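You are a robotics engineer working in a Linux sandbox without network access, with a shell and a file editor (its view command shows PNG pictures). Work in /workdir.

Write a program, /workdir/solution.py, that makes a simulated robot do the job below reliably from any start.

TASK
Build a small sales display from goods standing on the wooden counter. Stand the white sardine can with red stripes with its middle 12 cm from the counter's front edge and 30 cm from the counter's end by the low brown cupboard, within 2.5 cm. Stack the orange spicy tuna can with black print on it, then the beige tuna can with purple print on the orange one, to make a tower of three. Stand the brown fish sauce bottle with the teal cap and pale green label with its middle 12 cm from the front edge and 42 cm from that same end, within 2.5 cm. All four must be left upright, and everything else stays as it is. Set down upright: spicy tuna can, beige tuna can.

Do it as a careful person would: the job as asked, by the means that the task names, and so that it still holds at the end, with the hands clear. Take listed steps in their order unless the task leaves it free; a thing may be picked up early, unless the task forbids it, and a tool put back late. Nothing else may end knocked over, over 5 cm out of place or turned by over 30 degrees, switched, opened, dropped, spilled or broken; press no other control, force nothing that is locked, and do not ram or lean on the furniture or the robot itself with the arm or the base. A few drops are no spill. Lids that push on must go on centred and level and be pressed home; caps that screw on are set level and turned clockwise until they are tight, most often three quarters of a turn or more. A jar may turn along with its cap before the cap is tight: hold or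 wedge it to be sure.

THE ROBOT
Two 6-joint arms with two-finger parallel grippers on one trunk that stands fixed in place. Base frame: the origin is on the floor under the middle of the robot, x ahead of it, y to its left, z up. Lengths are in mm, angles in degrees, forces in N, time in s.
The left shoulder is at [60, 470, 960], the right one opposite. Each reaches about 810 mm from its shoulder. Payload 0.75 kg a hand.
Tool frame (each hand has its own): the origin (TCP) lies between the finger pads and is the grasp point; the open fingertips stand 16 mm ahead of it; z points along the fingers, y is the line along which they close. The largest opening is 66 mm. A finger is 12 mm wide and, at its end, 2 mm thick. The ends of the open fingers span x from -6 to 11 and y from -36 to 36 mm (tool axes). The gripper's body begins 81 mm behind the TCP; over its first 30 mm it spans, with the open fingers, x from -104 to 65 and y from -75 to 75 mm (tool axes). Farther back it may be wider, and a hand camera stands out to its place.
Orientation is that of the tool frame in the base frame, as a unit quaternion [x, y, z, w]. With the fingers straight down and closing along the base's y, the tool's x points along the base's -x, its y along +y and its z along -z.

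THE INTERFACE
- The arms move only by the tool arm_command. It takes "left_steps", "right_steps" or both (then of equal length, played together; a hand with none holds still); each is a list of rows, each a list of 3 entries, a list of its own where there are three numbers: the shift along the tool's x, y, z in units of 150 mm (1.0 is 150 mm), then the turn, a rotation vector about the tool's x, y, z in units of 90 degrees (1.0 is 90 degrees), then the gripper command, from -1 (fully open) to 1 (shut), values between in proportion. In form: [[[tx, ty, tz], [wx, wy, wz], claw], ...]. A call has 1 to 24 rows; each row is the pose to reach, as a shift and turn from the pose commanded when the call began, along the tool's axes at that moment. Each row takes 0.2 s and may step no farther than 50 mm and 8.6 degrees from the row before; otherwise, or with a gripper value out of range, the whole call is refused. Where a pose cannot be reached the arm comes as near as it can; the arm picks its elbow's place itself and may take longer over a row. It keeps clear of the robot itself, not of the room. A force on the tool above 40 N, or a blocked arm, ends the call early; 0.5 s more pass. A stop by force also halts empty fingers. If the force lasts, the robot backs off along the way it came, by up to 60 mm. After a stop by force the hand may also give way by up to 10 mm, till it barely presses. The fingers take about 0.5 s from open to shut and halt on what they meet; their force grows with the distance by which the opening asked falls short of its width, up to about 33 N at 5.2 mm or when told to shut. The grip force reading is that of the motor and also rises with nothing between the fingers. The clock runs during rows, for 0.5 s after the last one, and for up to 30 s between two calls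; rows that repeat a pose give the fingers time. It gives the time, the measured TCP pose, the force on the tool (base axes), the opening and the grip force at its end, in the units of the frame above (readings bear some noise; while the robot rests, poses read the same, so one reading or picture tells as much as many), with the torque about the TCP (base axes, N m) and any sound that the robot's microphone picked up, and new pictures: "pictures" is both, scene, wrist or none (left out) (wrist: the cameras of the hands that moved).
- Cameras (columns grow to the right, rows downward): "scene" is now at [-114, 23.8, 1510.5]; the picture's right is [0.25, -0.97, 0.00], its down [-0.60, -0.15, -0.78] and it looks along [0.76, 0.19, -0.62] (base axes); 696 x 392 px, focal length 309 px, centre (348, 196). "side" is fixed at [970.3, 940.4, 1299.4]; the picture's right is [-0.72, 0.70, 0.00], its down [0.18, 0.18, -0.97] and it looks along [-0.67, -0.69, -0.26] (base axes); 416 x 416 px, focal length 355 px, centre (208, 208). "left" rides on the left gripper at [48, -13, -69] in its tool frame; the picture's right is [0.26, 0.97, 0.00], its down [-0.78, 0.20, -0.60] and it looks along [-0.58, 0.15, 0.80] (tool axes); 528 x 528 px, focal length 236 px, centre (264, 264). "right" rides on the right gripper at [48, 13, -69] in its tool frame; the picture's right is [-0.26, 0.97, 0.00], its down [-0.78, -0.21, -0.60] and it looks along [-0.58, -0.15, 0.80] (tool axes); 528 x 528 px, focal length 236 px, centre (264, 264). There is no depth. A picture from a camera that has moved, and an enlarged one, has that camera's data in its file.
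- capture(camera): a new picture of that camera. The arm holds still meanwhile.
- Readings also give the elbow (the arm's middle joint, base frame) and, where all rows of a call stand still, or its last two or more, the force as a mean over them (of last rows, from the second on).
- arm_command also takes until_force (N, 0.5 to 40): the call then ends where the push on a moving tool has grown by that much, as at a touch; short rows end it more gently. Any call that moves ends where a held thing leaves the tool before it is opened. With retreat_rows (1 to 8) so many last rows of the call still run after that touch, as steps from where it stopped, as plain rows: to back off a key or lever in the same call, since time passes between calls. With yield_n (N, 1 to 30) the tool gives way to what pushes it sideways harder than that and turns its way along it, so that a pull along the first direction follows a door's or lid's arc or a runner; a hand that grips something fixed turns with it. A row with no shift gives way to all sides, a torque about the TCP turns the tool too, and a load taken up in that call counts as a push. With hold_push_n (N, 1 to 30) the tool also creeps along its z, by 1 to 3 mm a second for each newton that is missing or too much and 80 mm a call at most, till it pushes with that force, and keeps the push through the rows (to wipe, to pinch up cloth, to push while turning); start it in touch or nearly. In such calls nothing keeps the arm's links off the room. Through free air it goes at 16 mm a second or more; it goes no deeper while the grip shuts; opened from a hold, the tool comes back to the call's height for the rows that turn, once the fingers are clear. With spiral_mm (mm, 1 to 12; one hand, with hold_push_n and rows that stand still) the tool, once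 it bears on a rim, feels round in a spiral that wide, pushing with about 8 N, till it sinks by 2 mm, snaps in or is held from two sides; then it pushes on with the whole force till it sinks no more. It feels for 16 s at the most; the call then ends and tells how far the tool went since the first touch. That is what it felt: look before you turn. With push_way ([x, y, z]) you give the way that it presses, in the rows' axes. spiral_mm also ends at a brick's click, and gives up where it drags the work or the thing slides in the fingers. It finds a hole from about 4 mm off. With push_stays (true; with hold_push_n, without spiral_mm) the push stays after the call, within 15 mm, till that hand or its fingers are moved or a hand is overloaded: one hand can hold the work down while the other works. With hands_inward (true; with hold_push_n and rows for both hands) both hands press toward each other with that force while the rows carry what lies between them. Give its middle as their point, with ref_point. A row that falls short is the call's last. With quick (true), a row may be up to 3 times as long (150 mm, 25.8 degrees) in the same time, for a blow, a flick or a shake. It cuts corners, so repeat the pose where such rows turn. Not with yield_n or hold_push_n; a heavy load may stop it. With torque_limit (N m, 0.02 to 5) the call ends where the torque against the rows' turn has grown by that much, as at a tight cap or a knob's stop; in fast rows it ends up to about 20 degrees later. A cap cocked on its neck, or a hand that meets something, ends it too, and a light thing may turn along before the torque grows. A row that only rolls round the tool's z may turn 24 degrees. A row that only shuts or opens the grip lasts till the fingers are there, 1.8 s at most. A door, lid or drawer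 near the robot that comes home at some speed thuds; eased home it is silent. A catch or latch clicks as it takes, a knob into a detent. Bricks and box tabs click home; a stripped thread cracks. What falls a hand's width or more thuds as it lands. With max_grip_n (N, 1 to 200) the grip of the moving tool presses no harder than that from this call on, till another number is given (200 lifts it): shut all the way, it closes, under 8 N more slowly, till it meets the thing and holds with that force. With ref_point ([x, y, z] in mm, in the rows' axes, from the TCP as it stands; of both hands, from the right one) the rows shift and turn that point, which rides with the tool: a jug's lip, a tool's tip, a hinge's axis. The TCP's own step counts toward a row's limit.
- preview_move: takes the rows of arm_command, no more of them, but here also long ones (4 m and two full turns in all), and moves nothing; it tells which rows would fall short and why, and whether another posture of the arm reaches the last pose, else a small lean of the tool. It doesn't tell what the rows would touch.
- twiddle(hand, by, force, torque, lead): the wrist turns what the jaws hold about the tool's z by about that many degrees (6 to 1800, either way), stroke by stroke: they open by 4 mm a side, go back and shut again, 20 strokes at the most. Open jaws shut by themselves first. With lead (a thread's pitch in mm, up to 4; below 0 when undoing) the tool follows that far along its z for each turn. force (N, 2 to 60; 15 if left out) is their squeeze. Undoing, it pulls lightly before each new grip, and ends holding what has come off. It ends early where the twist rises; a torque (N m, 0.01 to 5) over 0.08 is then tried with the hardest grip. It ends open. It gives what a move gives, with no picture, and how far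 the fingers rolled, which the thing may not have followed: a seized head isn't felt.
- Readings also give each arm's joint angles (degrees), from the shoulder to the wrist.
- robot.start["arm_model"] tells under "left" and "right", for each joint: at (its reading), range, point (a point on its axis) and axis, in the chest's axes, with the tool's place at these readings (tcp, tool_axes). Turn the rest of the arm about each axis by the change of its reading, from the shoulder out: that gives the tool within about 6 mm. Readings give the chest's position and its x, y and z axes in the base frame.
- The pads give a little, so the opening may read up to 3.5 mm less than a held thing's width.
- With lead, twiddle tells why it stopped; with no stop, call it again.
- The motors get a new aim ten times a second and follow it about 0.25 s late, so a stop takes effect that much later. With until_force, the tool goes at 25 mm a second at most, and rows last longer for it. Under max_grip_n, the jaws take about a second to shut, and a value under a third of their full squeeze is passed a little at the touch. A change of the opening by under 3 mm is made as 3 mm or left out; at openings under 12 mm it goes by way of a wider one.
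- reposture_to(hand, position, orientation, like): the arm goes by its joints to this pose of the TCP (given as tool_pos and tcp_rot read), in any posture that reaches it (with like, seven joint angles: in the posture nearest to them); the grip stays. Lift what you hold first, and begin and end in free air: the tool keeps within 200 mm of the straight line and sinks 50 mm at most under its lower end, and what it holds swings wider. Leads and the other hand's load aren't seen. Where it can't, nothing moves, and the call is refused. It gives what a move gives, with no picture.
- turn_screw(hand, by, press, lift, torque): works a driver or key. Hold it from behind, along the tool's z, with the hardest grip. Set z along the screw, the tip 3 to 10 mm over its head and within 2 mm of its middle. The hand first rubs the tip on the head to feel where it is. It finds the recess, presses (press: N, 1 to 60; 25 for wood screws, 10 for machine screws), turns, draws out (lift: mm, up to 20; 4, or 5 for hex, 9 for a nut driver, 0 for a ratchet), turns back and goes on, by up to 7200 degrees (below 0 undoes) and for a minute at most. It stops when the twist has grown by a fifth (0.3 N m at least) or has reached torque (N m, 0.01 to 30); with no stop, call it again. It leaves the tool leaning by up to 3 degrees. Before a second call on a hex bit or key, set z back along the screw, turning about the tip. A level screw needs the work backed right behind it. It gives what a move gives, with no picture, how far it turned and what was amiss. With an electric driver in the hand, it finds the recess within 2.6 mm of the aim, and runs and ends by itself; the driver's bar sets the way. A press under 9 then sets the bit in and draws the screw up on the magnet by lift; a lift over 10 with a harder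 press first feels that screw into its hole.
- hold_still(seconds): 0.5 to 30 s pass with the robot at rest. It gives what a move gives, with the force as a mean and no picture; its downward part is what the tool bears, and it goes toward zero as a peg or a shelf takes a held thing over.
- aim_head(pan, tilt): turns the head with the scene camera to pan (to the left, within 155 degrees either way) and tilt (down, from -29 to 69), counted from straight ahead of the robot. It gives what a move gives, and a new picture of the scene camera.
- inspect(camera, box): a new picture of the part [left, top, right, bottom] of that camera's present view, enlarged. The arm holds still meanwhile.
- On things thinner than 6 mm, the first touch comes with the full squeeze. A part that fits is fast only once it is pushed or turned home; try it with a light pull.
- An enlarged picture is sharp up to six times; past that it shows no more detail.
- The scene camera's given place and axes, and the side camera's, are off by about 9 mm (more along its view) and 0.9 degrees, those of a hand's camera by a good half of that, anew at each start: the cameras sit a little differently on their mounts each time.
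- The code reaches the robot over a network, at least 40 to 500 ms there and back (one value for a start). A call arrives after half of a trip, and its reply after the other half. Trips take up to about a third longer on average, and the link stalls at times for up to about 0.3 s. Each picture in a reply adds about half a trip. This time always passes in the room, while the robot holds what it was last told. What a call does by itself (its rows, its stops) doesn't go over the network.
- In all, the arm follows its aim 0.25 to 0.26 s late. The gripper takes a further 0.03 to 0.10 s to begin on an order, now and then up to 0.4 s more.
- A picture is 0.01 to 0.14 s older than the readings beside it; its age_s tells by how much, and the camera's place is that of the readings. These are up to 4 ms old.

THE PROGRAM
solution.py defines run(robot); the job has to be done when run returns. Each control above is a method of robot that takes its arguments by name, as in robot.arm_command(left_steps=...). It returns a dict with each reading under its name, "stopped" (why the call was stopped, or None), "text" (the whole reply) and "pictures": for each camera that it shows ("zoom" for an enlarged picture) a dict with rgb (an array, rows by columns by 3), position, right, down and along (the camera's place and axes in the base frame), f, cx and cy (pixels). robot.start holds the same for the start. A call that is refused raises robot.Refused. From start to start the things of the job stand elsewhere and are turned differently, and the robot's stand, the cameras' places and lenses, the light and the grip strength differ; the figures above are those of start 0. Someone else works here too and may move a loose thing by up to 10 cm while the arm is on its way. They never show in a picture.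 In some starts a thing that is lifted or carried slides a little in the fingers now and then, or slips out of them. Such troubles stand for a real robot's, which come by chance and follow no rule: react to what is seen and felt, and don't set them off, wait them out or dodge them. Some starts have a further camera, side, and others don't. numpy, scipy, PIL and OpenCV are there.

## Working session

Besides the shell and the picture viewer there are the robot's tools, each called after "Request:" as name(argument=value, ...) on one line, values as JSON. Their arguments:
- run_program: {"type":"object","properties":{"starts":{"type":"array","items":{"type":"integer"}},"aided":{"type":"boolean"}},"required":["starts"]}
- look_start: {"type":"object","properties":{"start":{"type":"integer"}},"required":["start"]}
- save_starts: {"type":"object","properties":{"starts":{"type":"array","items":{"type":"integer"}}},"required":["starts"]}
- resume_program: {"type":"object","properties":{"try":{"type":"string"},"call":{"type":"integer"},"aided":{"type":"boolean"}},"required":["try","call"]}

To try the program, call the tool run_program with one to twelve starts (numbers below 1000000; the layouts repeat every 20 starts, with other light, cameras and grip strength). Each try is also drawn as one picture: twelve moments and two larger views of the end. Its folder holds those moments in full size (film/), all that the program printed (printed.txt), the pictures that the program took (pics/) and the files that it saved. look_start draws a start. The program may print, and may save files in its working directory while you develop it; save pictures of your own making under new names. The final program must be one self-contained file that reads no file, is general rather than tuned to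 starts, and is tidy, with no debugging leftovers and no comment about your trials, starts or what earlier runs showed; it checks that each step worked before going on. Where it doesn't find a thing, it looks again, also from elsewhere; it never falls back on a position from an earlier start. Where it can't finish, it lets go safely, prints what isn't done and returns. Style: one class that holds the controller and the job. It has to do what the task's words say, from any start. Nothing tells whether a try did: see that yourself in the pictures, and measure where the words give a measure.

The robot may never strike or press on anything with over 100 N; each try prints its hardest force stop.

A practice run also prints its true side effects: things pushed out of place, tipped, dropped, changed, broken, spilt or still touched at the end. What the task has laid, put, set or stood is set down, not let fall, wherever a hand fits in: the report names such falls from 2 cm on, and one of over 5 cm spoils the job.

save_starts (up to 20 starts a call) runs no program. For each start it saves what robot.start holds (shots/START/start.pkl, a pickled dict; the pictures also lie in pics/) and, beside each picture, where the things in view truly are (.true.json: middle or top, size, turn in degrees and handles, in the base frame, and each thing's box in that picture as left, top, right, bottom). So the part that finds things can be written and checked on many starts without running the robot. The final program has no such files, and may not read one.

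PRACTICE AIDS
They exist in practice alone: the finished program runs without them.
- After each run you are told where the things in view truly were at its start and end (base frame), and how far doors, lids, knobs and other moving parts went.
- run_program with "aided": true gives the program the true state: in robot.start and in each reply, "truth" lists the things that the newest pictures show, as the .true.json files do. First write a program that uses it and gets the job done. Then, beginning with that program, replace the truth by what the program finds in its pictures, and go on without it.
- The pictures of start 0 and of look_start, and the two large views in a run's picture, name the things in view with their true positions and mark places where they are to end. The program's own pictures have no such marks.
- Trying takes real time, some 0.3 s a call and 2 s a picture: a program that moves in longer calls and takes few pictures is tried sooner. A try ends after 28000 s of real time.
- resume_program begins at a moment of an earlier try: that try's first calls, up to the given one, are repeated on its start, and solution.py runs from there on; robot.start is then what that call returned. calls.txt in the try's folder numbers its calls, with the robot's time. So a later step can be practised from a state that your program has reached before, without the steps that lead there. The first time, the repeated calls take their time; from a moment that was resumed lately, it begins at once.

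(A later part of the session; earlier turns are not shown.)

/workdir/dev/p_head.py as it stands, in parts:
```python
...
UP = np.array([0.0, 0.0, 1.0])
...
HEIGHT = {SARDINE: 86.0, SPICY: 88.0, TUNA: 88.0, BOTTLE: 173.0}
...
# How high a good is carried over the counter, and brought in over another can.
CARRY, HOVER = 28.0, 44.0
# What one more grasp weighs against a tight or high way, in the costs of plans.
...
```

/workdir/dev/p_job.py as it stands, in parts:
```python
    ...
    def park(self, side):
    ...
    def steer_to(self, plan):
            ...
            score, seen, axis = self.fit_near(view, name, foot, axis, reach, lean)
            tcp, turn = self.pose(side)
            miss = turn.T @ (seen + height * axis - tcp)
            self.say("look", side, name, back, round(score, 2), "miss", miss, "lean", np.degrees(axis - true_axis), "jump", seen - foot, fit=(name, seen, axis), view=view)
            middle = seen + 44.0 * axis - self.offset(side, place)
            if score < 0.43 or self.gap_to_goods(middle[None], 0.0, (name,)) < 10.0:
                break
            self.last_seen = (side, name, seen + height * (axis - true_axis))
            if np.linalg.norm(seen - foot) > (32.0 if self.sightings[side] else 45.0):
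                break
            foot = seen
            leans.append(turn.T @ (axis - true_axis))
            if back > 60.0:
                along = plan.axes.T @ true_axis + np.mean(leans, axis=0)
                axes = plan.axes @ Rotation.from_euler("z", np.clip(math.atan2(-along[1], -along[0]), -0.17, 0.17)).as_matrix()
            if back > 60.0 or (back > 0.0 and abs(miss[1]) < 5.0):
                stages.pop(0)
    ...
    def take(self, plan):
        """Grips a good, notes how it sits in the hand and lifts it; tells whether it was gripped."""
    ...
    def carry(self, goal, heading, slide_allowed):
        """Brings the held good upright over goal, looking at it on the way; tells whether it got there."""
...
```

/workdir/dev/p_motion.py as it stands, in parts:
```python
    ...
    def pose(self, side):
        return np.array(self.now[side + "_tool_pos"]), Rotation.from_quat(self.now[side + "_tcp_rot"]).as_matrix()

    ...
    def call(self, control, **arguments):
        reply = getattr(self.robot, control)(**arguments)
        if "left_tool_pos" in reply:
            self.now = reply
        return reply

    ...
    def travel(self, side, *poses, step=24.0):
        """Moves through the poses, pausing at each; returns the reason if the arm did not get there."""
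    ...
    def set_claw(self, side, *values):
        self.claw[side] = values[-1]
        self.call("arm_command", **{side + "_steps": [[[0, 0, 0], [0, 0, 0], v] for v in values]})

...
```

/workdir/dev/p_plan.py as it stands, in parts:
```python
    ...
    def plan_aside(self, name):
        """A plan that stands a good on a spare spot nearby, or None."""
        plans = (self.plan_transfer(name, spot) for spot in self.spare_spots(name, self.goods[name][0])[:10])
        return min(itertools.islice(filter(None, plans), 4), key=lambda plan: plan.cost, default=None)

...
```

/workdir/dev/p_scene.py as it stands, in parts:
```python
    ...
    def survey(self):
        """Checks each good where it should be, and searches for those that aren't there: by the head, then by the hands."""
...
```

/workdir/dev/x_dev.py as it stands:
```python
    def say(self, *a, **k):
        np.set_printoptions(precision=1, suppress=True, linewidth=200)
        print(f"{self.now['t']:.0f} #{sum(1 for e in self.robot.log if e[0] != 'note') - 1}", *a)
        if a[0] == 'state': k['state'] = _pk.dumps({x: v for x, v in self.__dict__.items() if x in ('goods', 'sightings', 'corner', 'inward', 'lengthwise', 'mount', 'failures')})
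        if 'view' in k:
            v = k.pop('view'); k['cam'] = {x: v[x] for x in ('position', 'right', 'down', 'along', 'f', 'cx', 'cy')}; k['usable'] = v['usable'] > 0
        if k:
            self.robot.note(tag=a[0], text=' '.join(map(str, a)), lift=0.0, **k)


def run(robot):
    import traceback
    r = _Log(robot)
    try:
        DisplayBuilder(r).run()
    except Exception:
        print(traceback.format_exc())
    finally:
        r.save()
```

Request:
run_program(starts=[22,29,34,33,35,36,38,39,23,26,28,31])

```text
start 22: the program ran to its end; ended at 347 s after 173 calls; force stops 0; side effects: none; picture: runs/010_start22/film.png
truly, at the start (base frame, mm): sardine can middle [487.0, 185.0, 888.0], turned -138.0 degrees; counter front top [405.0, -269.0, 845.0], turned -90.0 degrees; spicy tuna can middle [364.0, 214.0, 889.0], turned 63.0 degrees; tuna can middle [460.0, -140.0, 889.0], turned 118.0 degrees; fish sauce bottle middle [352.0, -163.0, 930.0], turned 7.0 degrees; fish sauce cap middle [352.0, -163.0, 1011.0], turned 7.0 degrees; refill bottle cap middle [600.0, -175.0, 1033.0], turned -90.0 degrees; credit slip pad middle [605.0, 170.0, 849.0], turned -93.0 degrees; empty refill bottle middle [600.0, -175.0, 942.0], turned -90.0 degrees; calculator middle [630.0, 320.0, 855.0], turned -86.0 degrees; coin middle [575.0, 40.0, 846.0], turned -90.0 degrees; credit slip middle [600.0, -78.0, 846.0], its own corners [[535.0, -114.0, 845.0], [662.0, -118.0, 845.0], [665.0, -42.0, 845.0], [538.0, -38.0, 845.0]], 100% lying open; top counter drawer middle [539.0, 138.0, 731.0], slid to 0.0 (shut 0.0, open 475.0)
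truly, at the end (base frame, mm): sardine can middle [400.0, 95.0, 888.0], turned -122.0 degrees; counter front top [405.0, -269.0, 845.0], turned -90.0 degrees; spicy tuna can middle [400.0, 100.0, 975.0], turned 75.0 degrees; tuna can middle [402.0, 101.0, 1063.0], turned 156.0 degrees; fish sauce bottle middle [403.0, -20.0, 930.0], turned 15.0 degrees; refill bottle cap middle [600.0, -175.0, 1033.0], turned -90.0 degrees; fish sauce cap middle [403.0, -20.0, 1011.0], turned 15.0 degrees; empty refill bottle middle [600.0, -175.0, 942.0], turned -90.0 degrees; kitchen scale tare button middle [569.0, -505.0, 864.0], slid to -0.0 (shut 0.0, open 2.0); soy sauce cap middle [580.0, -715.0, 1033.0], turned -160.0 degrees; calculator middle [630.0, 320.0, 855.0], turned -86.0 degrees
truly, parts that move: top counter drawer slides from 0 (shut) to 475 (open) mm: 0 at the start, 0 to 0 on the way, 0 at the end; kitchen scale tare button slides from 0 (shut) to 2 (open) mm: -0 at the start, -0 to -0 on the way, -0 at the end; second counter drawer slides from 0 (shut) to 475 (open) mm: 0 at the start, 0 to 0 on the way, 0 at the end

start 29: the program ran to its end; ended at 291 s after 163 calls; force stops 0; side effects: none; picture: runs/010_start29/film.png
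truly, at the start (base frame, mm): sardine can middle [520.0, 165.0, 888.0], turned -114.0 degrees; counter front top [455.0, -319.0, 845.0], turned -90.0 degrees; spicy tuna can middle [405.0, 188.0, 889.0], turned -2.0 degrees; tuna can middle [510.0, -185.0, 889.0], turned 79.0 degrees; fish sauce bottle middle [413.0, -205.0, 930.0], turned -79.0 degrees; fish sauce cap middle [413.0, -205.0, 1011.0], turned -79.0 degrees; refill bottle cap middle [650.0, -225.0, 1033.0], turned -90.0 degrees; empty refill bottle middle [650.0, -225.0, 942.0], turned -90.0 degrees; coin middle [625.0, -10.0, 846.0], turned -90.0 degrees
truly, at the end (base frame, mm): sardine can middle [450.0, 53.0, 888.0], turned -111.0 degrees; counter front top [455.0, -319.0, 845.0], turned -90.0 degrees; spicy tuna can middle [450.0, 51.0, 975.0], turned -7.0 degrees; tuna can middle [449.0, 53.0, 1063.0], turned 80.0 degrees; fish sauce bottle middle [450.0, -66.0, 930.0], turned -71.0 degrees; refill bottle cap middle [650.0, -225.0, 1033.0], turned -90.0 degrees; fish sauce cap middle [450.0, -66.0, 1011.0], turned -71.0 degrees; empty refill bottle middle [650.0, -225.0, 942.0], turned -90.0 degrees
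truly, parts that move: top counter drawer slides from 0 (shut) to 475 (open) mm: 0 at the start, 0 to 0 on the way, 0 at the end; ink pad lid turns from 0 (shut) to 180 (open) degrees: 180 at the start, 180 to 180 on the way, 180 at the end; second counter drawer slides from 0 (shut) to 475 (open) mm: 0 at the start, 0 to 0 on the way, 0 at the end; kitchen scale tare button slides from 0 (shut) to 2 (open) mm: -0 at the start, -0 to -0 on the way, -0 at the end

start 34: the program ran to its end; ended at 307 s after 187 calls; force stops 0; side effects: none; picture: runs/010_start34/film.png
truly, at the start (base frame, mm): sardine can middle [529.0, 227.0, 888.0], turned -140.0 degrees; counter front top [505.0, -269.0, 845.0], turned -90.0 degrees; spicy tuna can middle [416.0, 215.0, 889.0], turned -80.0 degrees; tuna can middle [553.0, -219.0, 889.0], turned -6.0 degrees; fish sauce bottle middle [468.0, -164.0, 930.0], turned -139.0 degrees; fish sauce cap middle [468.0, -164.0, 1011.0], turned -139.0 degrees; refill bottle cap middle [700.0, -175.0, 1033.0], turned -90.0 degrees
truly, at the end (base frame, mm): sardine can middle [502.0, 101.0, 888.0], turned -123.0 degrees; counter front top [505.0, -269.0, 845.0], turned -90.0 degrees; spicy tuna can middle [500.0, 101.0, 975.0], turned -85.0 degrees; tuna can middle [500.0, 98.0, 1063.0], turned -69.0 degrees; fish sauce bottle middle [502.0, -17.0, 930.0], turned -131.0 degrees; refill bottle cap middle [700.0, -175.0, 1033.0], turned -90.0 degrees; fish sauce cap middle [502.0, -17.0, 1011.0], turned -131.0 degrees
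truly, parts that move: top counter drawer slides from 0 (shut) to 475 (open) mm: 0 at the start, 0 to 0 on the way, 0 at the end; ink pad lid turns from 0 (shut) to 180 (open) degrees: 180 at the start, 180 to 180 on the way, 180 at the end; second counter drawer slides from 0 (shut) to 475 (open) mm: 0 at the start, 0 to 0 on the way, 0 at the end

start 33: the program ran to its end; ended at 322 s after 189 calls; force stops 0; side effects: none; picture: runs/010_start33/film.png
truly, at the start (base frame, mm): sardine can middle [567.0, 251.0, 888.0], turned -104.0 degrees; counter front top [505.0, -269.0, 845.0], turned -90.0 degrees; spicy tuna can middle [466.0, 244.0, 889.0], turned 139.0 degrees; tuna can middle [543.0, -91.0, 889.0], turned 147.0 degrees; fish sauce bottle middle [582.0, -197.0, 930.0], turned -56.0 degrees; fish sauce cap middle [582.0, -197.0, 1011.0], turned -56.0 degrees; refill bottle cap middle [700.0, -175.0, 1033.0], turned -90.0 degrees
truly, at the end (base frame, mm): sardine can middle [497.0, 99.0, 888.0], turned -33.0 degrees; counter front top [505.0, -269.0, 845.0], turned -90.0 degrees; spicy tuna can middle [494.0, 99.0, 975.0], turned 127.0 degrees; tuna can middle [494.0, 96.0, 1063.0], turned 135.0 degrees; fish sauce bottle middle [502.0, -18.0, 930.0], turned -36.0 degrees; refill bottle cap middle [700.0, -175.0, 1033.0], turned -90.0 degrees; fish sauce cap middle [502.0, -18.0, 1011.0], turned -36.0 degrees
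truly, parts that move: top counter drawer slides from 0 (shut) to 475 (open) mm: 0 at the start, 0 to 0 on the way, 0 at the end; ink pad lid turns from 0 (shut) to 180 (open) degrees: 180 at the start, 180 to 180 on the way, 180 at the end; second counter drawer slides from 0 (shut) to 475 (open) mm: 0 at the start, 0 to 0 on the way, 0 at the end

start 35: the program ran to its end; ended at 283 s after 167 calls; force stops 0; side effects: none; picture: runs/010_start35/film.png
truly, at the start (base frame, mm): sardine can middle [536.0, 169.0, 888.0], turned 133.0 degrees; counter front top [455.0, -319.0, 845.0], turned -90.0 degrees; spicy tuna can middle [399.0, 144.0, 889.0], turned 22.0 degrees; tuna can middle [513.0, -65.0, 889.0], turned 21.0 degrees; fish sauce bottle middle [439.0, -256.0, 930.0], turned 125.0 degrees; fish sauce cap middle [439.0, -256.0, 1011.0], turned 125.0 degrees; refill bottle cap middle [650.0, -225.0, 1033.0], turned -90.0 degrees; empty refill bottle middle [650.0, -225.0, 942.0], turned -90.0 degrees; coin middle [625.0, -10.0, 846.0], turned -90.0 degrees
truly, at the end (base frame, mm): sardine can middle [448.0, 47.0, 888.0], turned 163.0 degrees; counter front top [455.0, -319.0, 845.0], turned -90.0 degrees; spicy tuna can middle [447.0, 47.0, 975.0], turned 20.0 degrees; tuna can middle [448.0, 46.0, 1063.0], turned -14.0 degrees; fish sauce bottle middle [448.0, -74.0, 930.0], turned 141.0 degrees; refill bottle cap middle [650.0, -225.0, 1033.0], turned -90.0 degrees; fish sauce cap middle [448.0, -74.0, 1011.0], turned 141.0 degrees; empty refill bottle middle [650.0, -225.0, 942.0], turned -90.0 degrees
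truly, parts that move: top counter drawer slides from 0 (shut) to 475 (open) mm: 0 at the start, 0 to 0 on the way, 0 at the end; ink pad lid turns from 0 (shut) to 180 (open) degrees: 180 at the start, 180 to 180 on the way, 180 at the end; second counter drawer slides from 0 (shut) to 475 (open) mm: 0 at the start, 0 to 0 on the way, 0 at the end

start 36: the program ran to its end; ended at 454 s after 245 calls; force stops 0; side effects: none; picture: runs/010_start36/film.png
truly, at the start (base frame, mm): sardine can middle [493.0, 179.0, 888.0], turned -7.0 degrees; counter front top [405.0, -319.0, 845.0], turned -90.0 degrees; spicy tuna can middle [364.0, 182.0, 889.0], turned 60.0 degrees; tuna can middle [474.0, -148.0, 889.0], turned -41.0 degrees; fish sauce bottle middle [367.0, -191.0, 930.0], turned -56.0 degrees; fish sauce cap middle [367.0, -191.0, 1011.0], turned -56.0 degrees; refill bottle cap middle [600.0, -225.0, 1033.0], turned -90.0 degrees; coin middle [575.0, -10.0, 846.0], turned -90.0 degrees; empty refill bottle middle [600.0, -225.0, 942.0], turned -90.0 degrees; credit slip middle [600.0, -128.0, 846.0], its own corners [[535.0, -164.0, 845.0], [662.0, -168.0, 845.0], [665.0, -92.0, 845.0], [538.0, -88.0, 845.0]], 100% lying open; coin middle [630.0, -50.0, 846.0], turned -40.0 degrees; credit slip pad middle [605.0, 120.0, 849.0], turned -93.0 degrees
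truly, at the end (base frame, mm): sardine can middle [400.0, 48.0, 888.0], turned 17.0 degrees; counter front top [405.0, -319.0, 845.0], turned -90.0 degrees; spicy tuna can middle [399.0, 47.0, 975.0], turned 51.0 degrees; tuna can middle [398.0, 48.0, 1063.0], turned 8.0 degrees; fish sauce bottle middle [396.0, -68.0, 930.0], turned -51.0 degrees; refill bottle cap middle [600.0, -225.0, 1033.0], turned -90.0 degrees; fish sauce cap middle [396.0, -68.0, 1011.0], turned -51.0 degrees; empty refill bottle middle [600.0, -225.0, 942.0], turned -90.0 degrees; rice scoop middle [670.0, -340.0, 866.0], turned 2.0 degrees
truly, parts that move: kitchen scale tare button slides from 0 (shut) to 2 (open) mm: -0 at the start, -0 to -0 on the way, -0 at the end; top counter drawer slides from 0 (shut) to 475 (open) mm: 0 at the start, 0 to 0 on the way, 0 at the end; ink pad lid turns from 0 (shut) to 180 (open) degrees: 180 at the start, 180 to 180 on the way, 180 at the end; second counter drawer slides from 0 (shut) to 475 (open) mm: 0 at the start, 0 to 0 on the way, 0 at the end; left counter cupboard door turns from 0 (shut) to 108 (open) degrees: 0 at the start, 0 to 0 on the way, 0 at the end

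start 38: the program ran to its end; ended at 254 s after 149 calls; force stops 0; side effects: none; picture: runs/010_start38/film.png
truly, at the start (base frame, mm): sardine can middle [532.0, 136.0, 888.0], turned -42.0 degrees; counter front top [455.0, -319.0, 845.0], turned -90.0 degrees; spicy tuna can middle [393.0, 152.0, 889.0], turned -20.0 degrees; tuna can middle [531.0, -88.0, 889.0], turned -24.0 degrees; fish sauce bottle middle [441.0, -243.0, 930.0], turned 17.0 degrees; fish sauce cap middle [441.0, -243.0, 1011.0], turned 17.0 degrees; refill bottle cap middle [650.0, -225.0, 1033.0], turned -90.0 degrees; empty refill bottle middle [650.0, -225.0, 942.0], turned -90.0 degrees; credit slip pad middle [655.0, 120.0, 849.0], turned -93.0 degrees; coin middle [625.0, -10.0, 846.0], turned -90.0 degrees
truly, at the end (base frame, mm): sardine can middle [451.0, 55.0, 888.0], turned -9.0 degrees; counter front top [455.0, -319.0, 845.0], turned -90.0 degrees; spicy tuna can middle [453.0, 56.0, 975.0], turned -45.0 degrees; tuna can middle [450.0, 57.0, 1063.0], turned 23.0 degrees; fish sauce bottle middle [451.0, -71.0, 930.0], turned 32.0 degrees; refill bottle cap middle [650.0, -225.0, 1033.0], turned -90.0 degrees; fish sauce cap middle [451.0, -71.0, 1011.0], turned 32.0 degrees; empty refill bottle middle [650.0, -225.0, 942.0], turned -90.0 degrees
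truly, parts that move: top counter drawer slides from 0 (shut) to 475 (open) mm: 0 at the start, 0 to 0 on the way, 0 at the end; ink pad lid turns from 0 (shut) to 180 (open) degrees: 180 at the start, 180 to 180 on the way, 180 at the end; second counter drawer slides from 0 (shut) to 475 (open) mm: 0 at the start, 0 to 0 on the way, 0 at the end; kitchen scale tare button slides from 0 (shut) to 2 (open) mm: -0 at the start, -0 to -0 on the way, -0 at the end

start 39: the program ran to its end; ended at 217 s after 150 calls; force stops 0; side effects: none; picture: runs/010_start39/film.png
truly, at the start (base frame, mm): sardine can middle [506.0, 192.0, 888.0], turned 84.0 degrees; counter front top [455.0, -319.0, 845.0], turned -90.0 degrees; spicy tuna can middle [394.0, 176.0, 889.0], turned -177.0 degrees; tuna can middle [477.0, -95.0, 889.0], turned -16.0 degrees; fish sauce bottle middle [475.0, -238.0, 930.0], turned 180.0 degrees; fish sauce cap middle [475.0, -238.0, 1011.0], turned 180.0 degrees; refill bottle cap middle [650.0, -225.0, 1033.0], turned -90.0 degrees; empty refill bottle middle [650.0, -225.0, 942.0], turned -90.0 degrees; coin middle [625.0, -10.0, 846.0], turned -90.0 degrees
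truly, at the end (base frame, mm): sardine can middle [449.0, 47.0, 888.0], turned 84.0 degrees; counter front top [455.0, -319.0, 845.0], turned -90.0 degrees; spicy tuna can middle [449.0, 47.0, 975.0], turned 179.0 degrees; tuna can middle [450.0, 46.0, 1063.0], turned 22.0 degrees; fish sauce bottle middle [440.0, -67.0, 930.0], turned -164.0 degrees; refill bottle cap middle [650.0, -225.0, 1033.0], turned -90.0 degrees; fish sauce cap middle [440.0, -67.0, 1011.0], turned -164.0 degrees; empty refill bottle middle [650.0, -225.0, 942.0], turned -90.0 degrees
truly, parts that move: top counter drawer slides from 0 (shut) to 475 (open) mm: 0 at the start, 0 to 0 on the way, 0 at the end; ink pad lid turns from 0 (shut) to 180 (open) degrees: 180 at the start, 180 to 180 on the way, 180 at the end; second counter drawer slides from 0 (shut) to 475 (open) mm: 0 at the start, 0 to 0 on the way, 0 at the end

start 23: the program ran to its end; ended at 294 s after 180 calls; force stops 0; side effects: none; picture: runs/010_start23/film.png
truly, at the start (base frame, mm): sardine can middle [488.0, 136.0, 888.0], turned 133.0 degrees; counter front top [455.0, -369.0, 845.0], turned -90.0 degrees; spicy tuna can middle [374.0, 175.0, 889.0], turned -122.0 degrees; tuna can middle [466.0, -126.0, 889.0], turned 131.0 degrees; fish sauce bottle middle [542.0, -255.0, 930.0], turned -173.0 degrees; fish sauce cap middle [542.0, -255.0, 1011.0], turned -173.0 degrees; refill bottle cap middle [650.0, -275.0, 1033.0], turned -90.0 degrees; coin middle [625.0, -60.0, 846.0], turned -90.0 degrees
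truly, at the end (base frame, mm): sardine can middle [450.0, -1.0, 888.0], turned 83.0 degrees; counter front top [455.0, -369.0, 845.0], turned -90.0 degrees; spicy tuna can middle [448.0, -2.0, 975.0], turned -127.0 degrees; tuna can middle [447.0, -1.0, 1063.0], turned 143.0 degrees; fish sauce bottle middle [452.0, -129.0, 930.0], turned -168.0 degrees; fish sauce cap middle [452.0, -129.0, 1011.0], turned -168.0 degrees; refill bottle cap middle [650.0, -275.0, 1033.0], turned -90.0 degrees; empty refill bottle middle [650.0, -275.0, 942.0], turned -90.0 degrees
truly, parts that move: top counter drawer slides from 0 (shut) to 475 (open) mm: 0 at the start, 0 to 0 on the way, 0 at the end; ink pad lid turns from 0 (shut) to 180 (open) degrees: 180 at the start, 180 to 180 on the way, 180 at the end; second counter drawer slides from 0 (shut) to 475 (open) mm: 0 at the start, 0 to 0 on the way, 0 at the end

start 26: the program ran to its end; ended at 244 s after 161 calls; force stops 0; side effects: none; picture: runs/010_start26/film.png
truly, at the start (base frame, mm): sardine can middle [471.0, 231.0, 888.0], turned 40.0 degrees; counter front top [405.0, -319.0, 845.0], turned -90.0 degrees; spicy tuna can middle [361.0, 192.0, 889.0], turned 6.0 degrees; tuna can middle [447.0, -141.0, 889.0], turned 83.0 degrees; fish sauce bottle middle [462.0, -242.0, 930.0], turned 42.0 degrees; fish sauce cap middle [462.0, -242.0, 1011.0], turned 42.0 degrees; refill bottle cap middle [600.0, -225.0, 1033.0], turned -90.0 degrees; credit slip pad middle [605.0, 120.0, 849.0], turned -93.0 degrees; calculator middle [630.0, 270.0, 855.0], turned -86.0 degrees; coin middle [575.0, -10.0, 846.0], turned -90.0 degrees; empty refill bottle middle [600.0, -225.0,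 942.0], turned -90.0 degrees; credit slip middle [600.0, -128.0, 846.0], its own corners [[535.0, -164.0, 845.0], [662.0, -168.0, 845.0], [665.0, -92.0, 845.0], [538.0, -88.0, 845.0]], 100% lying open; coin middle [630.0, -50.0, 846.0], turned -40.0 degrees
truly, at the end (base frame, mm): sardine can middle [405.0, 49.0, 888.0], turned 19.0 degrees; counter front top [405.0, -319.0, 845.0], turned -90.0 degrees; spicy tuna can middle [405.0, 48.0, 975.0], turned -2.0 degrees; tuna can middle [406.0, 49.0, 1063.0], turned 112.0 degrees; fish sauce bottle middle [404.0, -77.0, 930.0], turned 64.0 degrees; refill bottle cap middle [600.0, -225.0, 1033.0], turned -90.0 degrees; fish sauce cap middle [404.0, -77.0, 1011.0], turned 64.0 degrees; empty refill bottle middle [600.0, -225.0, 942.0], turned -90.0 degrees; calculator middle [630.0, 270.0, 855.0], turned -86.0 degrees
truly, parts that move: kitchen scale tare button slides from 0 (shut) to 2 (open) mm: -0 at the start, -0 to -0 on the way, -0 at the end; top counter drawer slides from 0 (shut) to 475 (open) mm: 0 at the start, 0 to 0 on the way, 0 at the end; ink pad lid turns from 0 (shut) to 180 (open) degrees: 180 at the start, 180 to 180 on the way, 180 at the end; second counter drawer slides from 0 (shut) to 475 (open) mm: 0 at the start, 0 to 0 on the way, 0 at the end

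start 28: the program ran to its end; ended at 229 s after 154 calls; force stops 0; side effects: none; picture: runs/010_start28/film.png
truly, at the start (base frame, mm): sardine can middle [506.0, 157.0, 888.0], turned 106.0 degrees; counter front top [455.0, -319.0, 845.0], turned -90.0 degrees; spicy tuna can middle [397.0, 152.0, 889.0], turned -18.0 degrees; tuna can middle [531.0, -68.0, 889.0], turned -98.0 degrees; fish sauce bottle middle [501.0, -255.0, 930.0], turned 160.0 degrees; fish sauce cap middle [501.0, -255.0, 1011.0], turned 160.0 degrees; refill bottle cap middle [650.0, -225.0, 1033.0], turned -90.0 degrees; empty refill bottle middle [650.0, -225.0, 942.0], turned -90.0 degrees; credit slip pad middle [655.0, 120.0, 849.0], turned -93.0 degrees; coin middle [625.0, -10.0, 846.0], turned -90.0 degrees
truly, at the end (base frame, mm): sardine can middle [457.0, 46.0, 888.0], turned 120.0 degrees; counter front top [455.0, -319.0, 845.0], turned -90.0 degrees; spicy tuna can middle [457.0, 47.0, 975.0], turned -14.0 degrees; tuna can middle [455.0, 47.0, 1063.0], turned -73.0 degrees; fish sauce bottle middle [446.0, -66.0, 930.0], turned 180.0 degrees; refill bottle cap middle [650.0, -225.0, 1033.0], turned -90.0 degrees; fish sauce cap middle [446.0, -66.0, 1011.0], turned 180.0 degrees; empty refill bottle middle [650.0, -225.0, 942.0], turned -90.0 degrees
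truly, parts that move: top counter drawer slides from 0 (shut) to 475 (open) mm: 0 at the start, 0 to 0 on the way, 0 at the end; second counter drawer slides from 0 (shut) to 475 (open) mm: 0 at the start, 0 to 0 on the way, 0 at the end; kitchen scale tare button slides from 0 (shut) to 2 (open) mm: -0 at the start, -0 to -0 on the way, -0 at the end

start 31: the program ran to its end; ended at 302 s after 199 calls; force stops 1, the hardest at 40 N; side effects: none; picture: runs/010_start31/film.png
truly, at the start (base frame, mm): sardine can middle [425.0, 217.0, 888.0], turned 172.0 degrees; counter front top [355.0, -319.0, 845.0], turned -90.0 degrees; spicy tuna can middle [270.0, 193.0, 889.0], turned -124.0 degrees; tuna can middle [401.0, -107.0, 889.0], turned -50.0 degrees; fish sauce bottle middle [394.0, -256.0, 930.0], turned 155.0 degrees; fish sauce cap middle [394.0, -256.0, 1011.0], turned 155.0 degrees; refill bottle cap middle [550.0, -225.0, 1033.0], turned -90.0 degrees; empty refill bottle middle [550.0, -225.0, 942.0], turned -90.0 degrees; coin middle [525.0, -10.0, 846.0], turned -90.0 degrees; credit slip middle [550.0, -128.0, 846.0], its own corners [[485.0, -164.0, 845.0], [612.0, -168.0, 845.0], [615.0, -92.0, 845.0], [488.0, -88.0, 845.0]], 100% lying open; coin middle [580.0, -50.0, 846.0], turned -40.0 degrees; credit slip pad middle [555.0, 120.0, 849.0], turned -93.0 degrees; calculator middle [580.0, 270.0, 855.0], turned -86.0 degrees
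truly, at the end (base frame, mm): sardine can middle [351.0, 47.0, 888.0], turned 152.0 degrees; counter front top [355.0, -319.0, 845.0], turned -90.0 degrees; spicy tuna can middle [352.0, 55.0, 975.0], turned -117.0 degrees; tuna can middle [352.0, 55.0, 1063.0], turned -1.0 degrees; fish sauce bottle middle [359.0, -66.0, 930.0], turned 176.0 degrees; refill bottle cap middle [550.0, -225.0, 1033.0], turned -90.0 degrees; empty refill bottle middle [550.0, -225.0, 942.0], turned -90.0 degrees; fish sauce cap middle [359.0, -66.0, 1011.0], turned 176.0 degrees; rice scoop middle [620.0, -340.0, 866.0], turned 2.0 degrees; calculator middle [580.0, 270.0, 855.0], turned -86.0 degrees; kitchen scale middle [605.0, -500.0, 854.0], turned -90.0 degrees
truly, parts that move: kitchen scale tare button slides from 0 (shut) to 2 (open) mm: -0 at the start, -0 to -0 on the way, -0 at the end; top counter drawer slides from 0 (shut) to 475 (open) mm: 0 at the start, 0 to 0 on the way, 0 at the end; ink pad lid turns from 0 (shut) to 180 (open) degrees: 180 at the start, 180 to 180 on the way, 180 at the end; second counter drawer slides from 0 (shut) to 475 (open) mm: 0 at the start, 0 to 0 on the way, 0 at the end
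```

```bash
cd /workdir/dev; python3 summ.py 010
```

```text
22 |#13 sar-l |#41 spi-l |#81 fis-r |#107 bei-r |#144 fis-r
23 |#14 sar-l look(0.17,j23) |#26 sar-r #41 FAIL(52.9) |#54 sar-l |#83 spi-l |#114 bei-r |#153 fis-r slide38
26 |#13 sar-l |#40 spi-l |#71 bei-r |#81 bei-r look(0.23,j26) |#96 bei-r |#135 fis-r
28 |#14 sar-l |#45 spi-l |#79 bei-r |#128 fis-r
29 |#14 sar-l |#44 spi-l |#77 fis-r |#104 bei-r |#138 fis-r
31 |#14 sar-l |#47 spi-r #67 stopped stopped in row 4 (right #67 FAIL(52.7) |#81 spi-l |#91 spi-l look(0.75,j41) |#101 spi-r |#135 bei-r |#170 fis-r
33 |#14 sar-l look(0.13,j10) |#26 sar-l |#55 spi-l |#89 bei-r |#117 bei-l |#159 fis-r
34 |#14 sar-l |#45 spi-l |#76 bei-r look(0.19,j23) |#88 bei-r |#116 bei-l |#160 fis-r
35 |#14 sar-l |#44 spi-l |#78 bei-r look(0.22,j22) |#94 bei-r slide9 |#141 fis-r
36 |#14 sar-l slide38 #32 FAIL(0.0) |#40 sar-r |#70 spi-l |#104 fis-r #117 FAIL(50.8) |#129 fis-r |#155 bei-r #171 FAIL(53.0) |#184 bei-r |#218 fis-r
38 |#14 sar-l |#44 spi-l look(0.19,j21) |#59 spi-l |#91 bei-r |#124 fis-r
39 |#14 sar-l |#43 spi-l |#78 bei-r |#113 fis-r |#120 fis-r
```

```bash
cd /workdir/runs; p(){ echo "== $1"; awk -v a=$2 -v b=$3 '{n=substr($2,2)+0} n>=a && n<=b' 010_start$1/out.txt | grep -v ' head ' | cut -c1-190; }; p 23 14 54; p 31 47 101; p 36 24 40;  p 36 104 129; p 36 155 184; p 26 71 96; p 39 113 120
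```

```text
== 23
20 #14 sinks [ 9.  14.3 12.5 10. ]
20 #14 state fish  [214.  557.7   0. ] spicy [ 43.9 125.5   0. ] sardi [159.8 165.2   0. ] beige [137.4 427.8   0. ]
20 #14 transfer sardine can left 9.7 pitch 62 swing -30 0 to [123.2 301.3   0. ]
31 #15 go left 240 None
31 #16 look left sardine can 150.0 0.69 miss [  3.4 -27.9 183.3] lean [ 0.2 -1.3 -0. ] jump [-16.1 -22.8  -2.9]
34 #18 look left sardine can 75.0 0.17 miss [-12.6  10.2  53.1] lean [-0.4 -1.5 -0. ] jump [11.9  3.8 19.7]
40 #20 go left 328 None
40 #26 state spicy [ 44.6 125.3   0. ] beige [138.  427.8   0. ] fish  [214.8 558.    0. ] sardi [139.1 214.9   0. ]
40 #26 transfer sardine can right 6.5 pitch 45 swing 0 -30 to [123.2 301.3   0. ]
49 #27 go right 427 None
49 #28 look right sardine can 150.0 0.64 miss [ 24.4  17.2 156.4] lean [ 0.2  1.3 -0. ] jump [-20.2  -4.7  -5.5]
52 #30 look right sardine can 75.0 0.63 miss [-7.6  2.6 59. ] lean [-0.4 -0.4 -0. ] jump [-4.7 -2.4  5.9]
57 #34 look right sardine can 36.0 0.61 miss [-1.6  1.6 33. ] lean [-0.5 -0.7 -0. ] jump [-0.5 -0.2  0.3]
61 #37 look right sardine can 0.0 0.68 miss [ 0.8 -0.1 -0.8] lean [-0.8 -0.9 -0. ] jump [-0.5 -0.1 -0. ]
64 #39 grip 53.2 32.4 0.68 [38.6  0.8 38.1] [-39.9  -0.4 -41.2]
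66 #41 load 1.42 grip 73.1 swing [0. 0. 0.] 52.9
66 #41 done False 52.9
70 #43 lower [-1.1  0.5  9.2] [-16.4, -23.1, -3.8] None
72 #44 lower [ 0.5 -0.6  2.9] [-11.6, -16.0, -1.7] None
74 #45 lower [ 0.1 -0.8  0.6] [-4.5, -3.9, 2.9] None
75 #46 lower [ 0.6 -0.1  0.4] [-2.3, -2.3, 7.3] None
86 #50 go right 464 None
86 #54 state spicy [ 44.6 125.3   0. ] sardi [139.7 213.3   0. ] beige [138.1 427.9   0. ] fish  [214.5 558.3   0. ]
86 #54 transfer sardine can left 10.0 pitch 55 swing 43 -2 to [123.2 301.3   0. ]
== 31
64 #47 state spicy [ 40.4 156.3   0. ] sardi [121.2 302.2   0. ] beige [172.1 456.9   0. ] fish  [165.1 606.7   0. ]
64 #47 transfer spicy tuna can right 6.2 pitch 50 swing -1 -2 to [121.2 302.2  86. ]
71 #48 go left 255 None
71 #49 watch sardine can 0.54 [327.6  46.3 802.5] [-2.1  0.9]
76 #50 go right 514 None
76 #51 look right spicy tuna can 150.0 0.72 miss [-17.8  11.1 165.6] lean [-1.3 -0.2 -0. ] jump [ 0.6 25.6 13. ]
79 #53 look right spicy tuna can 75.0 0.6 miss [-3.1 -0.1 68.5] lean [-1.5 -0.1 -0. ] jump [-2.9 -2.9 -4.2]
85 #58 look right spicy tuna can 36.0 0.55 miss [-0.5  1.6 38.8] lean [-2.  -0.3 -0. ] jump [-0.5  1.7 -5.3]
90 #62 look right spicy tuna can 0.0 0.63 miss [ 1.7 -0.6 -5.2] lean [-1.9 -1.3 -0. ] jump [-1.6 -3.1  1.4]
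92 #64 grip 52.7 29.7 0.53 [35.7  0.2 38.5] [-35.2   0.1 -45.2]
94 #66 load 1.41 grip 53.3 swing [0. 0. 0.] 52.7
94 #66 carry (940, [[345.0, 60.0, 1029.0]])
96 #67 stopped stopped in row 4 (right hand): the force on the tool passed its limit at 40 N (the readings are from after the stop); the commanded pose is now the measured one
96 #67 done False 52.7
100 #70 lower [-0.7  1.1 -0.8] [-10.0, -34.4, -2.1] None
102 #71 lower [-0.   2.1 -1.8] [1.0, 2.9, 10.8] None
113 #76 go right 576 None
118 #77 go left 244 None
118 #81 state spicy [ 43.  164.2   0. ] sardi [121.  302.1   0. ] beige [172.1 456.9   0. ] fish  [165.1 606.6   0. ]
118 #81 transfer spicy tuna can left 8.7 pitch 50 swing 15 0 to [121.  302.1  86. ]
125 #82 go right 415 None
125 #83 watch sardine can 0.66 [326.9  66.4 844. ] [ 0.4 -1.7]
130 #84 go left 286 None
130 #85 look left spicy tuna can 150.0 0.66 miss [ -3.   16.2 173.5] lean [-4.5 -5.7 -0.5] jump [28.3  6.7 14.3]
135 #86 go left 287 None
139 #87 go right 407 None
139 #91 state spicy [ 43.  164.3   0. ] sardi [121.  302.2   0. ] beige [172.1 456.9   0. ] fish  [165.1 606.6   0. ]
139 #91 transfer spicy tuna can left 7.9 pitch 50 swing -12 1 to [121.  302.2  86. ]
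145 #92 go right 408 None
145 #93 watch sardine can 0.66 [326.3  64.5 845.2] [1.6 0.4]
149 #94 go left 230 None
149 #95 look left spicy tuna can 150.0 0.75 miss [ 53.   -5.  174.3] lean [-5.7 -5.6 -0.6] jump [ -5.3  27.5 -29.4]
154 #96 go left 228 None
158 #97 go right 408 None
158 #101 state spicy [ 43.  164.3   0. ] sardi [121.  302.2   0. ] beige [172.1 456.9   0. ] fish  [165.1 606.6   0. ]
158 #101 transfer spicy tuna can right 11.2 pitch 40 swing -16 0 to [121.  302.2  86. ]
== 36
46 #25 look left sardine can 0.0 0.56 miss [-1.3  0.6 -1.3] lean [ 1.5  0.4 -0. ] jump [ 1.1 -0.3  1.3]
49 #27 grip 53.0 31.8 0.4 [29.7 -0.2 42.9] [-33.4   0.  -46.6]
52 #29 load 1.48 grip 52.0 swing [-1.   0.   0.8] 53.0
52 #29 carry (252, [[492.0, 24.0, 920.0], [397.0, 46.0, 920.0]])
58 #31 load 0.88 grip 89.5 swing [0. 0. 0.] 52.4
62 #32 done False 0.0
73 #36 go left 347 None
73 #40 state spicy [ 84.  165.3   0. ] sardi [ 95.3 303.6   0. ] fish  [ 88.1 538.9   0. ] beige [196.6 496.4   0. ]
73 #40 transfer sardine can right 0.2 pitch 50 swing 2 1 to [119.2 299.7   0. ]
== 36
187 #104 state spicy [118.1 299.7  87. ] sardi [121.6 299.1   0. ] fish  [ 88.1 538.9   0. ] beige [196.5 496.4   0. ]
187 #104 direct 56 detour 29
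187 #104 transfer fish sauce bottle right 28.7 pitch 30 swing -14 -14 to [128.2 674.7   0. ]
204 #105 go right 253 None
204 #106 look right fish sauce bottle 150.0 0.61 miss [ 38.9   5.9 166.2] lean [-1.3 -2.2 -0.1] jump [ -7.1   1.2 -15.5]
208 #108 look right fish sauce bottle 75.0 0.69 miss [-10.6  -8.7  74.8] lean [-0.  -1.3 -0. ] jump [ 6.9 -7.6  4.6]
212 #111 look right fish sauce bottle 36.0 0.59 miss [-2.8 -2.3 35.8] lean [ 0.6 -1.1 -0. ] jump [ 0.7 -0.3  1.9]
215 #113 look right fish sauce bottle 0.0 0.56 miss [-3.2  1.1 -2. ] lean [ 0.6 -1.  -0. ] jump [-0.6 -0.4  1.2]
219 #115 grip 51.7 31.7 0.5 [57.1  0.  33.7] [-49.3   0.1 -29.1]
221 #117 load 1.19 grip 95.3 swing [-0.4  0.   0.6] 50.8
221 #117 done False 50.8
226 #119 lower [-2.5 -1.   3.9] [-6.6, -8.5, 0.1] None
227 #120 lower [-1.2 -0.8 -0. ] [-10.0, -9.6, 4.5] None
229 #121 lower [-1.5 -1.  -0.3] [-1.4, -3.8, 11.1] None
238 #125 go right 272 None
238 #129 state spicy [116.8 299.6  87. ] sardi [121.8 299.2   0. ] fish  [ 86.6 545.    0. ] beige [196.5 496.4   0. ]
238 #129 direct 40 detour 30
238 #129 transfer fish sauce bottle right 30.1 pitch 30 swing 16 15 to [128.2 674.7   0. ]
== 36
289 #155 state spicy [116.8 299.5  87. ] sardi [121.8 299.1   0. ] beige [196.5 496.4   0. ] fish  [129.  674.9   0. ]
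289 #155 transfer beige tuna can right 12.6 pitch 50 swing 0 1 to [116.8 299.5 175. ]
297 #156 go left 276 None
297 #157 watch spicy tuna can 0.72 [390.2  40.6 924.5] [ 2.6 -0. ]
301 #158 go right 223 None
301 #159 look right beige tuna can 150.0 0.73 miss [ 10.1  19.3 172.3] lean [ 4.2 -1.7 -0.2] jump [-13.1  18.2  -0.4]
305 #161 look right beige tuna can 75.0 0.76 miss [  3.6 -10.5  71.8] lean [ 3.3 -2.7 -0.2] jump [ 4.  -8.  -0.3]
310 #165 look right beige tuna can 36.0 0.76 miss [ 0.9 -3.9 34.8] lean [ 3.  -2.5 -0.1] jump [ 1.2 -2.6  1.6]
313 #167 look right beige tuna can 0.0 0.75 miss [ 0.3 -1.1  1.1] lean [ 1.2 -2.7 -0.1] jump [ 1.9 -1.  -0.4]
316 #169 grip 53.4 32.0 0.73 [37.1 -1.2 44. ] [-36.5   0.9 -44.2]
319 #171 load 1.52 grip 82.1 swing [-0.5  0.   0.4] 53.0
319 #171 done False 53.0
324 #173 lower [-1.1  0.2  7.1] [-10.3, -5.6, -0.1] None
325 #174 lower [-2.3 -1.7  0.8] [-13.7, -9.9, -2.9] None
327 #175 lower [ 0.2 -0.2  0.1] [-14.0, -9.0, 3.8] None
336 #179 go right 277 None
340 #180 go left 261 None
340 #184 state spicy [118.1 299.6  87. ] sardi [121.7 299.1   0. ] beige [196.4 499.2   0. ] fish  [129.  674.9   0. ]
340 #184 transfer beige tuna can right 17.2 pitch 50 swing -29 1 to [118.1 299.6 175. ]
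== 26
104 #71 state spicy [124.9 301.6  87. ] sardi [125.6 300.7   0. ] beige [167.5 490.2   0. ] fish  [180.7 590.8   0. ]
104 #71 transfer beige tuna can right 20.1 pitch 50 swing -44 1 to [124.9 301.6 175. ]
110 #72 go left 238 None
110 #73 watch spicy tuna can 0.65 [411.3  51.8 922.9] [-4.5 -4.4]
116 #74 go right 305 None
116 #75 look right beige tuna can 150.0 0.62 miss [-16.8  -5.5 169.9] lean [ 0.1 -0.1 -0. ] jump [26.2 -7.1 19.9]
122 #76 go right 302 None
125 #77 go left 230 None
125 #81 state spicy [124.9 301.6  87. ] sardi [125.6 300.7   0. ] beige [167.5 490.2   0. ] fish  [180.7 590.8   0. ]
125 #81 transfer beige tuna can right 22.5 pitch 35 swing -46 0 to [124.9 301.6 175. ]
131 #82 go left 231 None
131 #83 watch spicy tuna can 0.65 [411.8  51.  922.6] [-4.6 -4. ]
137 #84 go right 309 None
137 #85 look right beige tuna can 150.0 0.67 miss [ 14.3   9.  158. ] lean [-3.4 -1.3 -0.1] jump [0.7 9.8 5. ]
139 #87 look right beige tuna can 75.0 0.23 miss [-4.6 17.6 93. ] lean [-3.5 -1.2 -0.1] jump [ 17.7  13.7 -13.1]
146 #89 go right 351 None
149 #90 go left 230 None
149 #96 state spicy [124.7 301.6  87. ] sardi [125.6 300.7   0. ] fish  [181.9 591.    0. ] beige [181.5 426.1   0. ]
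149 #96 transfer beige tuna can right 13.9 pitch 50 swing -16 0 to [124.7 301.6 175. ]
== 39
168 #113 state beige [121.3 301.  174. ] spicy [125.4 300.2  87. ] sardi [121.6 301.5   0. ] fish  [147.4 589.7   0. ]
168 #113 transfer fish sauce bottle right 4.5 pitch 30 swing 15 15 to [119.3 419.8   0. ]
172 #114 go right 202 None
172 #115 look right fish sauce bottle 150.0 0.57 miss [ 12.2  20.1 174.3] lean [ 4.5 -6.1 -0.5] jump [-5.7 29.2 13.4]
176 #116 go right 188 None
176 #120 state beige [121.2 300.9 174. ] spicy [125.3 300.3  87. ] sardi [120.9 301.3   0. ] fish  [147.5 589.7   0. ]
176 #120 transfer fish sauce bottle right 4.5 pitch 30 swing -13 -15 to [119.3 419.8   0. ]
```

```bash
cd /workdir/dev; sed -i 's/CARRY, HOVER = 28.0, 44.0/CARRY, HOVER = 28.0, 50.0/' p_head.py; sed -i 's/if np.linalg.norm(seen - foot) > (32.0 if self.sightings\[side\] else 45.0):/if np.linalg.norm(seen - foot) > 42.0:/' p_job.py
cat > x_lay.py <<'EOF'

    def practice_tip(self):
        rng = np.random.default_rng(int(abs(sum(self.robot.start["left_contact_force"]) * 1e3 + sum(self.robot.start["right_tool_pos"]) * 10 + self.robot.start["pictures"]["scene"]["position"][0] * 100)))
        name = LAY or list(HEIGHT)[rng.integers(4)]
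        plan = self.plan_aside(name)
        while not self.take(plan):
            self.park(plan.side); self.survey(); plan = self.plan_aside(name)
        self.carry(plan.goal, plan.heading, 100)
        side = plan.side
        tcp, axes = self.pose(side)
        kind = rng.integers(3)
        turn = [("z", 60), ("z", -60), ("y", 50)][kind]
        new = axes @ Rotation.from_euler(turn[0], turn[1], degrees=True).as_matrix()
        if kind == 2 and (new @ self.held.load[2])[:2] @ axes[:2, 2] < 0:
            new = axes @ Rotation.from_euler("y", -50, degrees=True).as_matrix()
        self.travel(side, (tcp + (12 if kind < 2 else -8) * UP, new))
        self.say("tip", name, turn)
        self.set_claw(side, -1.0, -1.0, -1.0)
        tcp, axes = self.pose(side)
        self.travel(side, (tcp - 90 * axes[:, 2] + 40 * UP, axes))
        self.held = None
        self.park(side)
        self.call("hold_still", seconds=3)
        self.call("capture", camera="scene")
        self.say("truth", [(t["name"], t.get("centre"), t.get("tilt")) for t in self.robot.truth.values() if "can" in t["name"] or "fish sauce bottle" in t["name"]])
        self.survey()
EOF
cat > mklay.sh <<'EOF'
cd /workdir/dev; (cat p_head.py | sed "s/^UP = /LAY = $1\nUP = /"; cat p_motion.py p_plan.py p_vision.py p_scene.py; sed 's/^        for _ in range(16):/        self.practice_tip()\n&/' p_job.py; cat x_lay.py x_dev.py logw.py) > ../solution.py; python3 -m py_compile ../solution.py
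EOF
sh mklay.sh None; grep -n "practice_tip" ../solution.py
```

```text
1262:        self.practice_tip()
1300:    def practice_tip(self):
```

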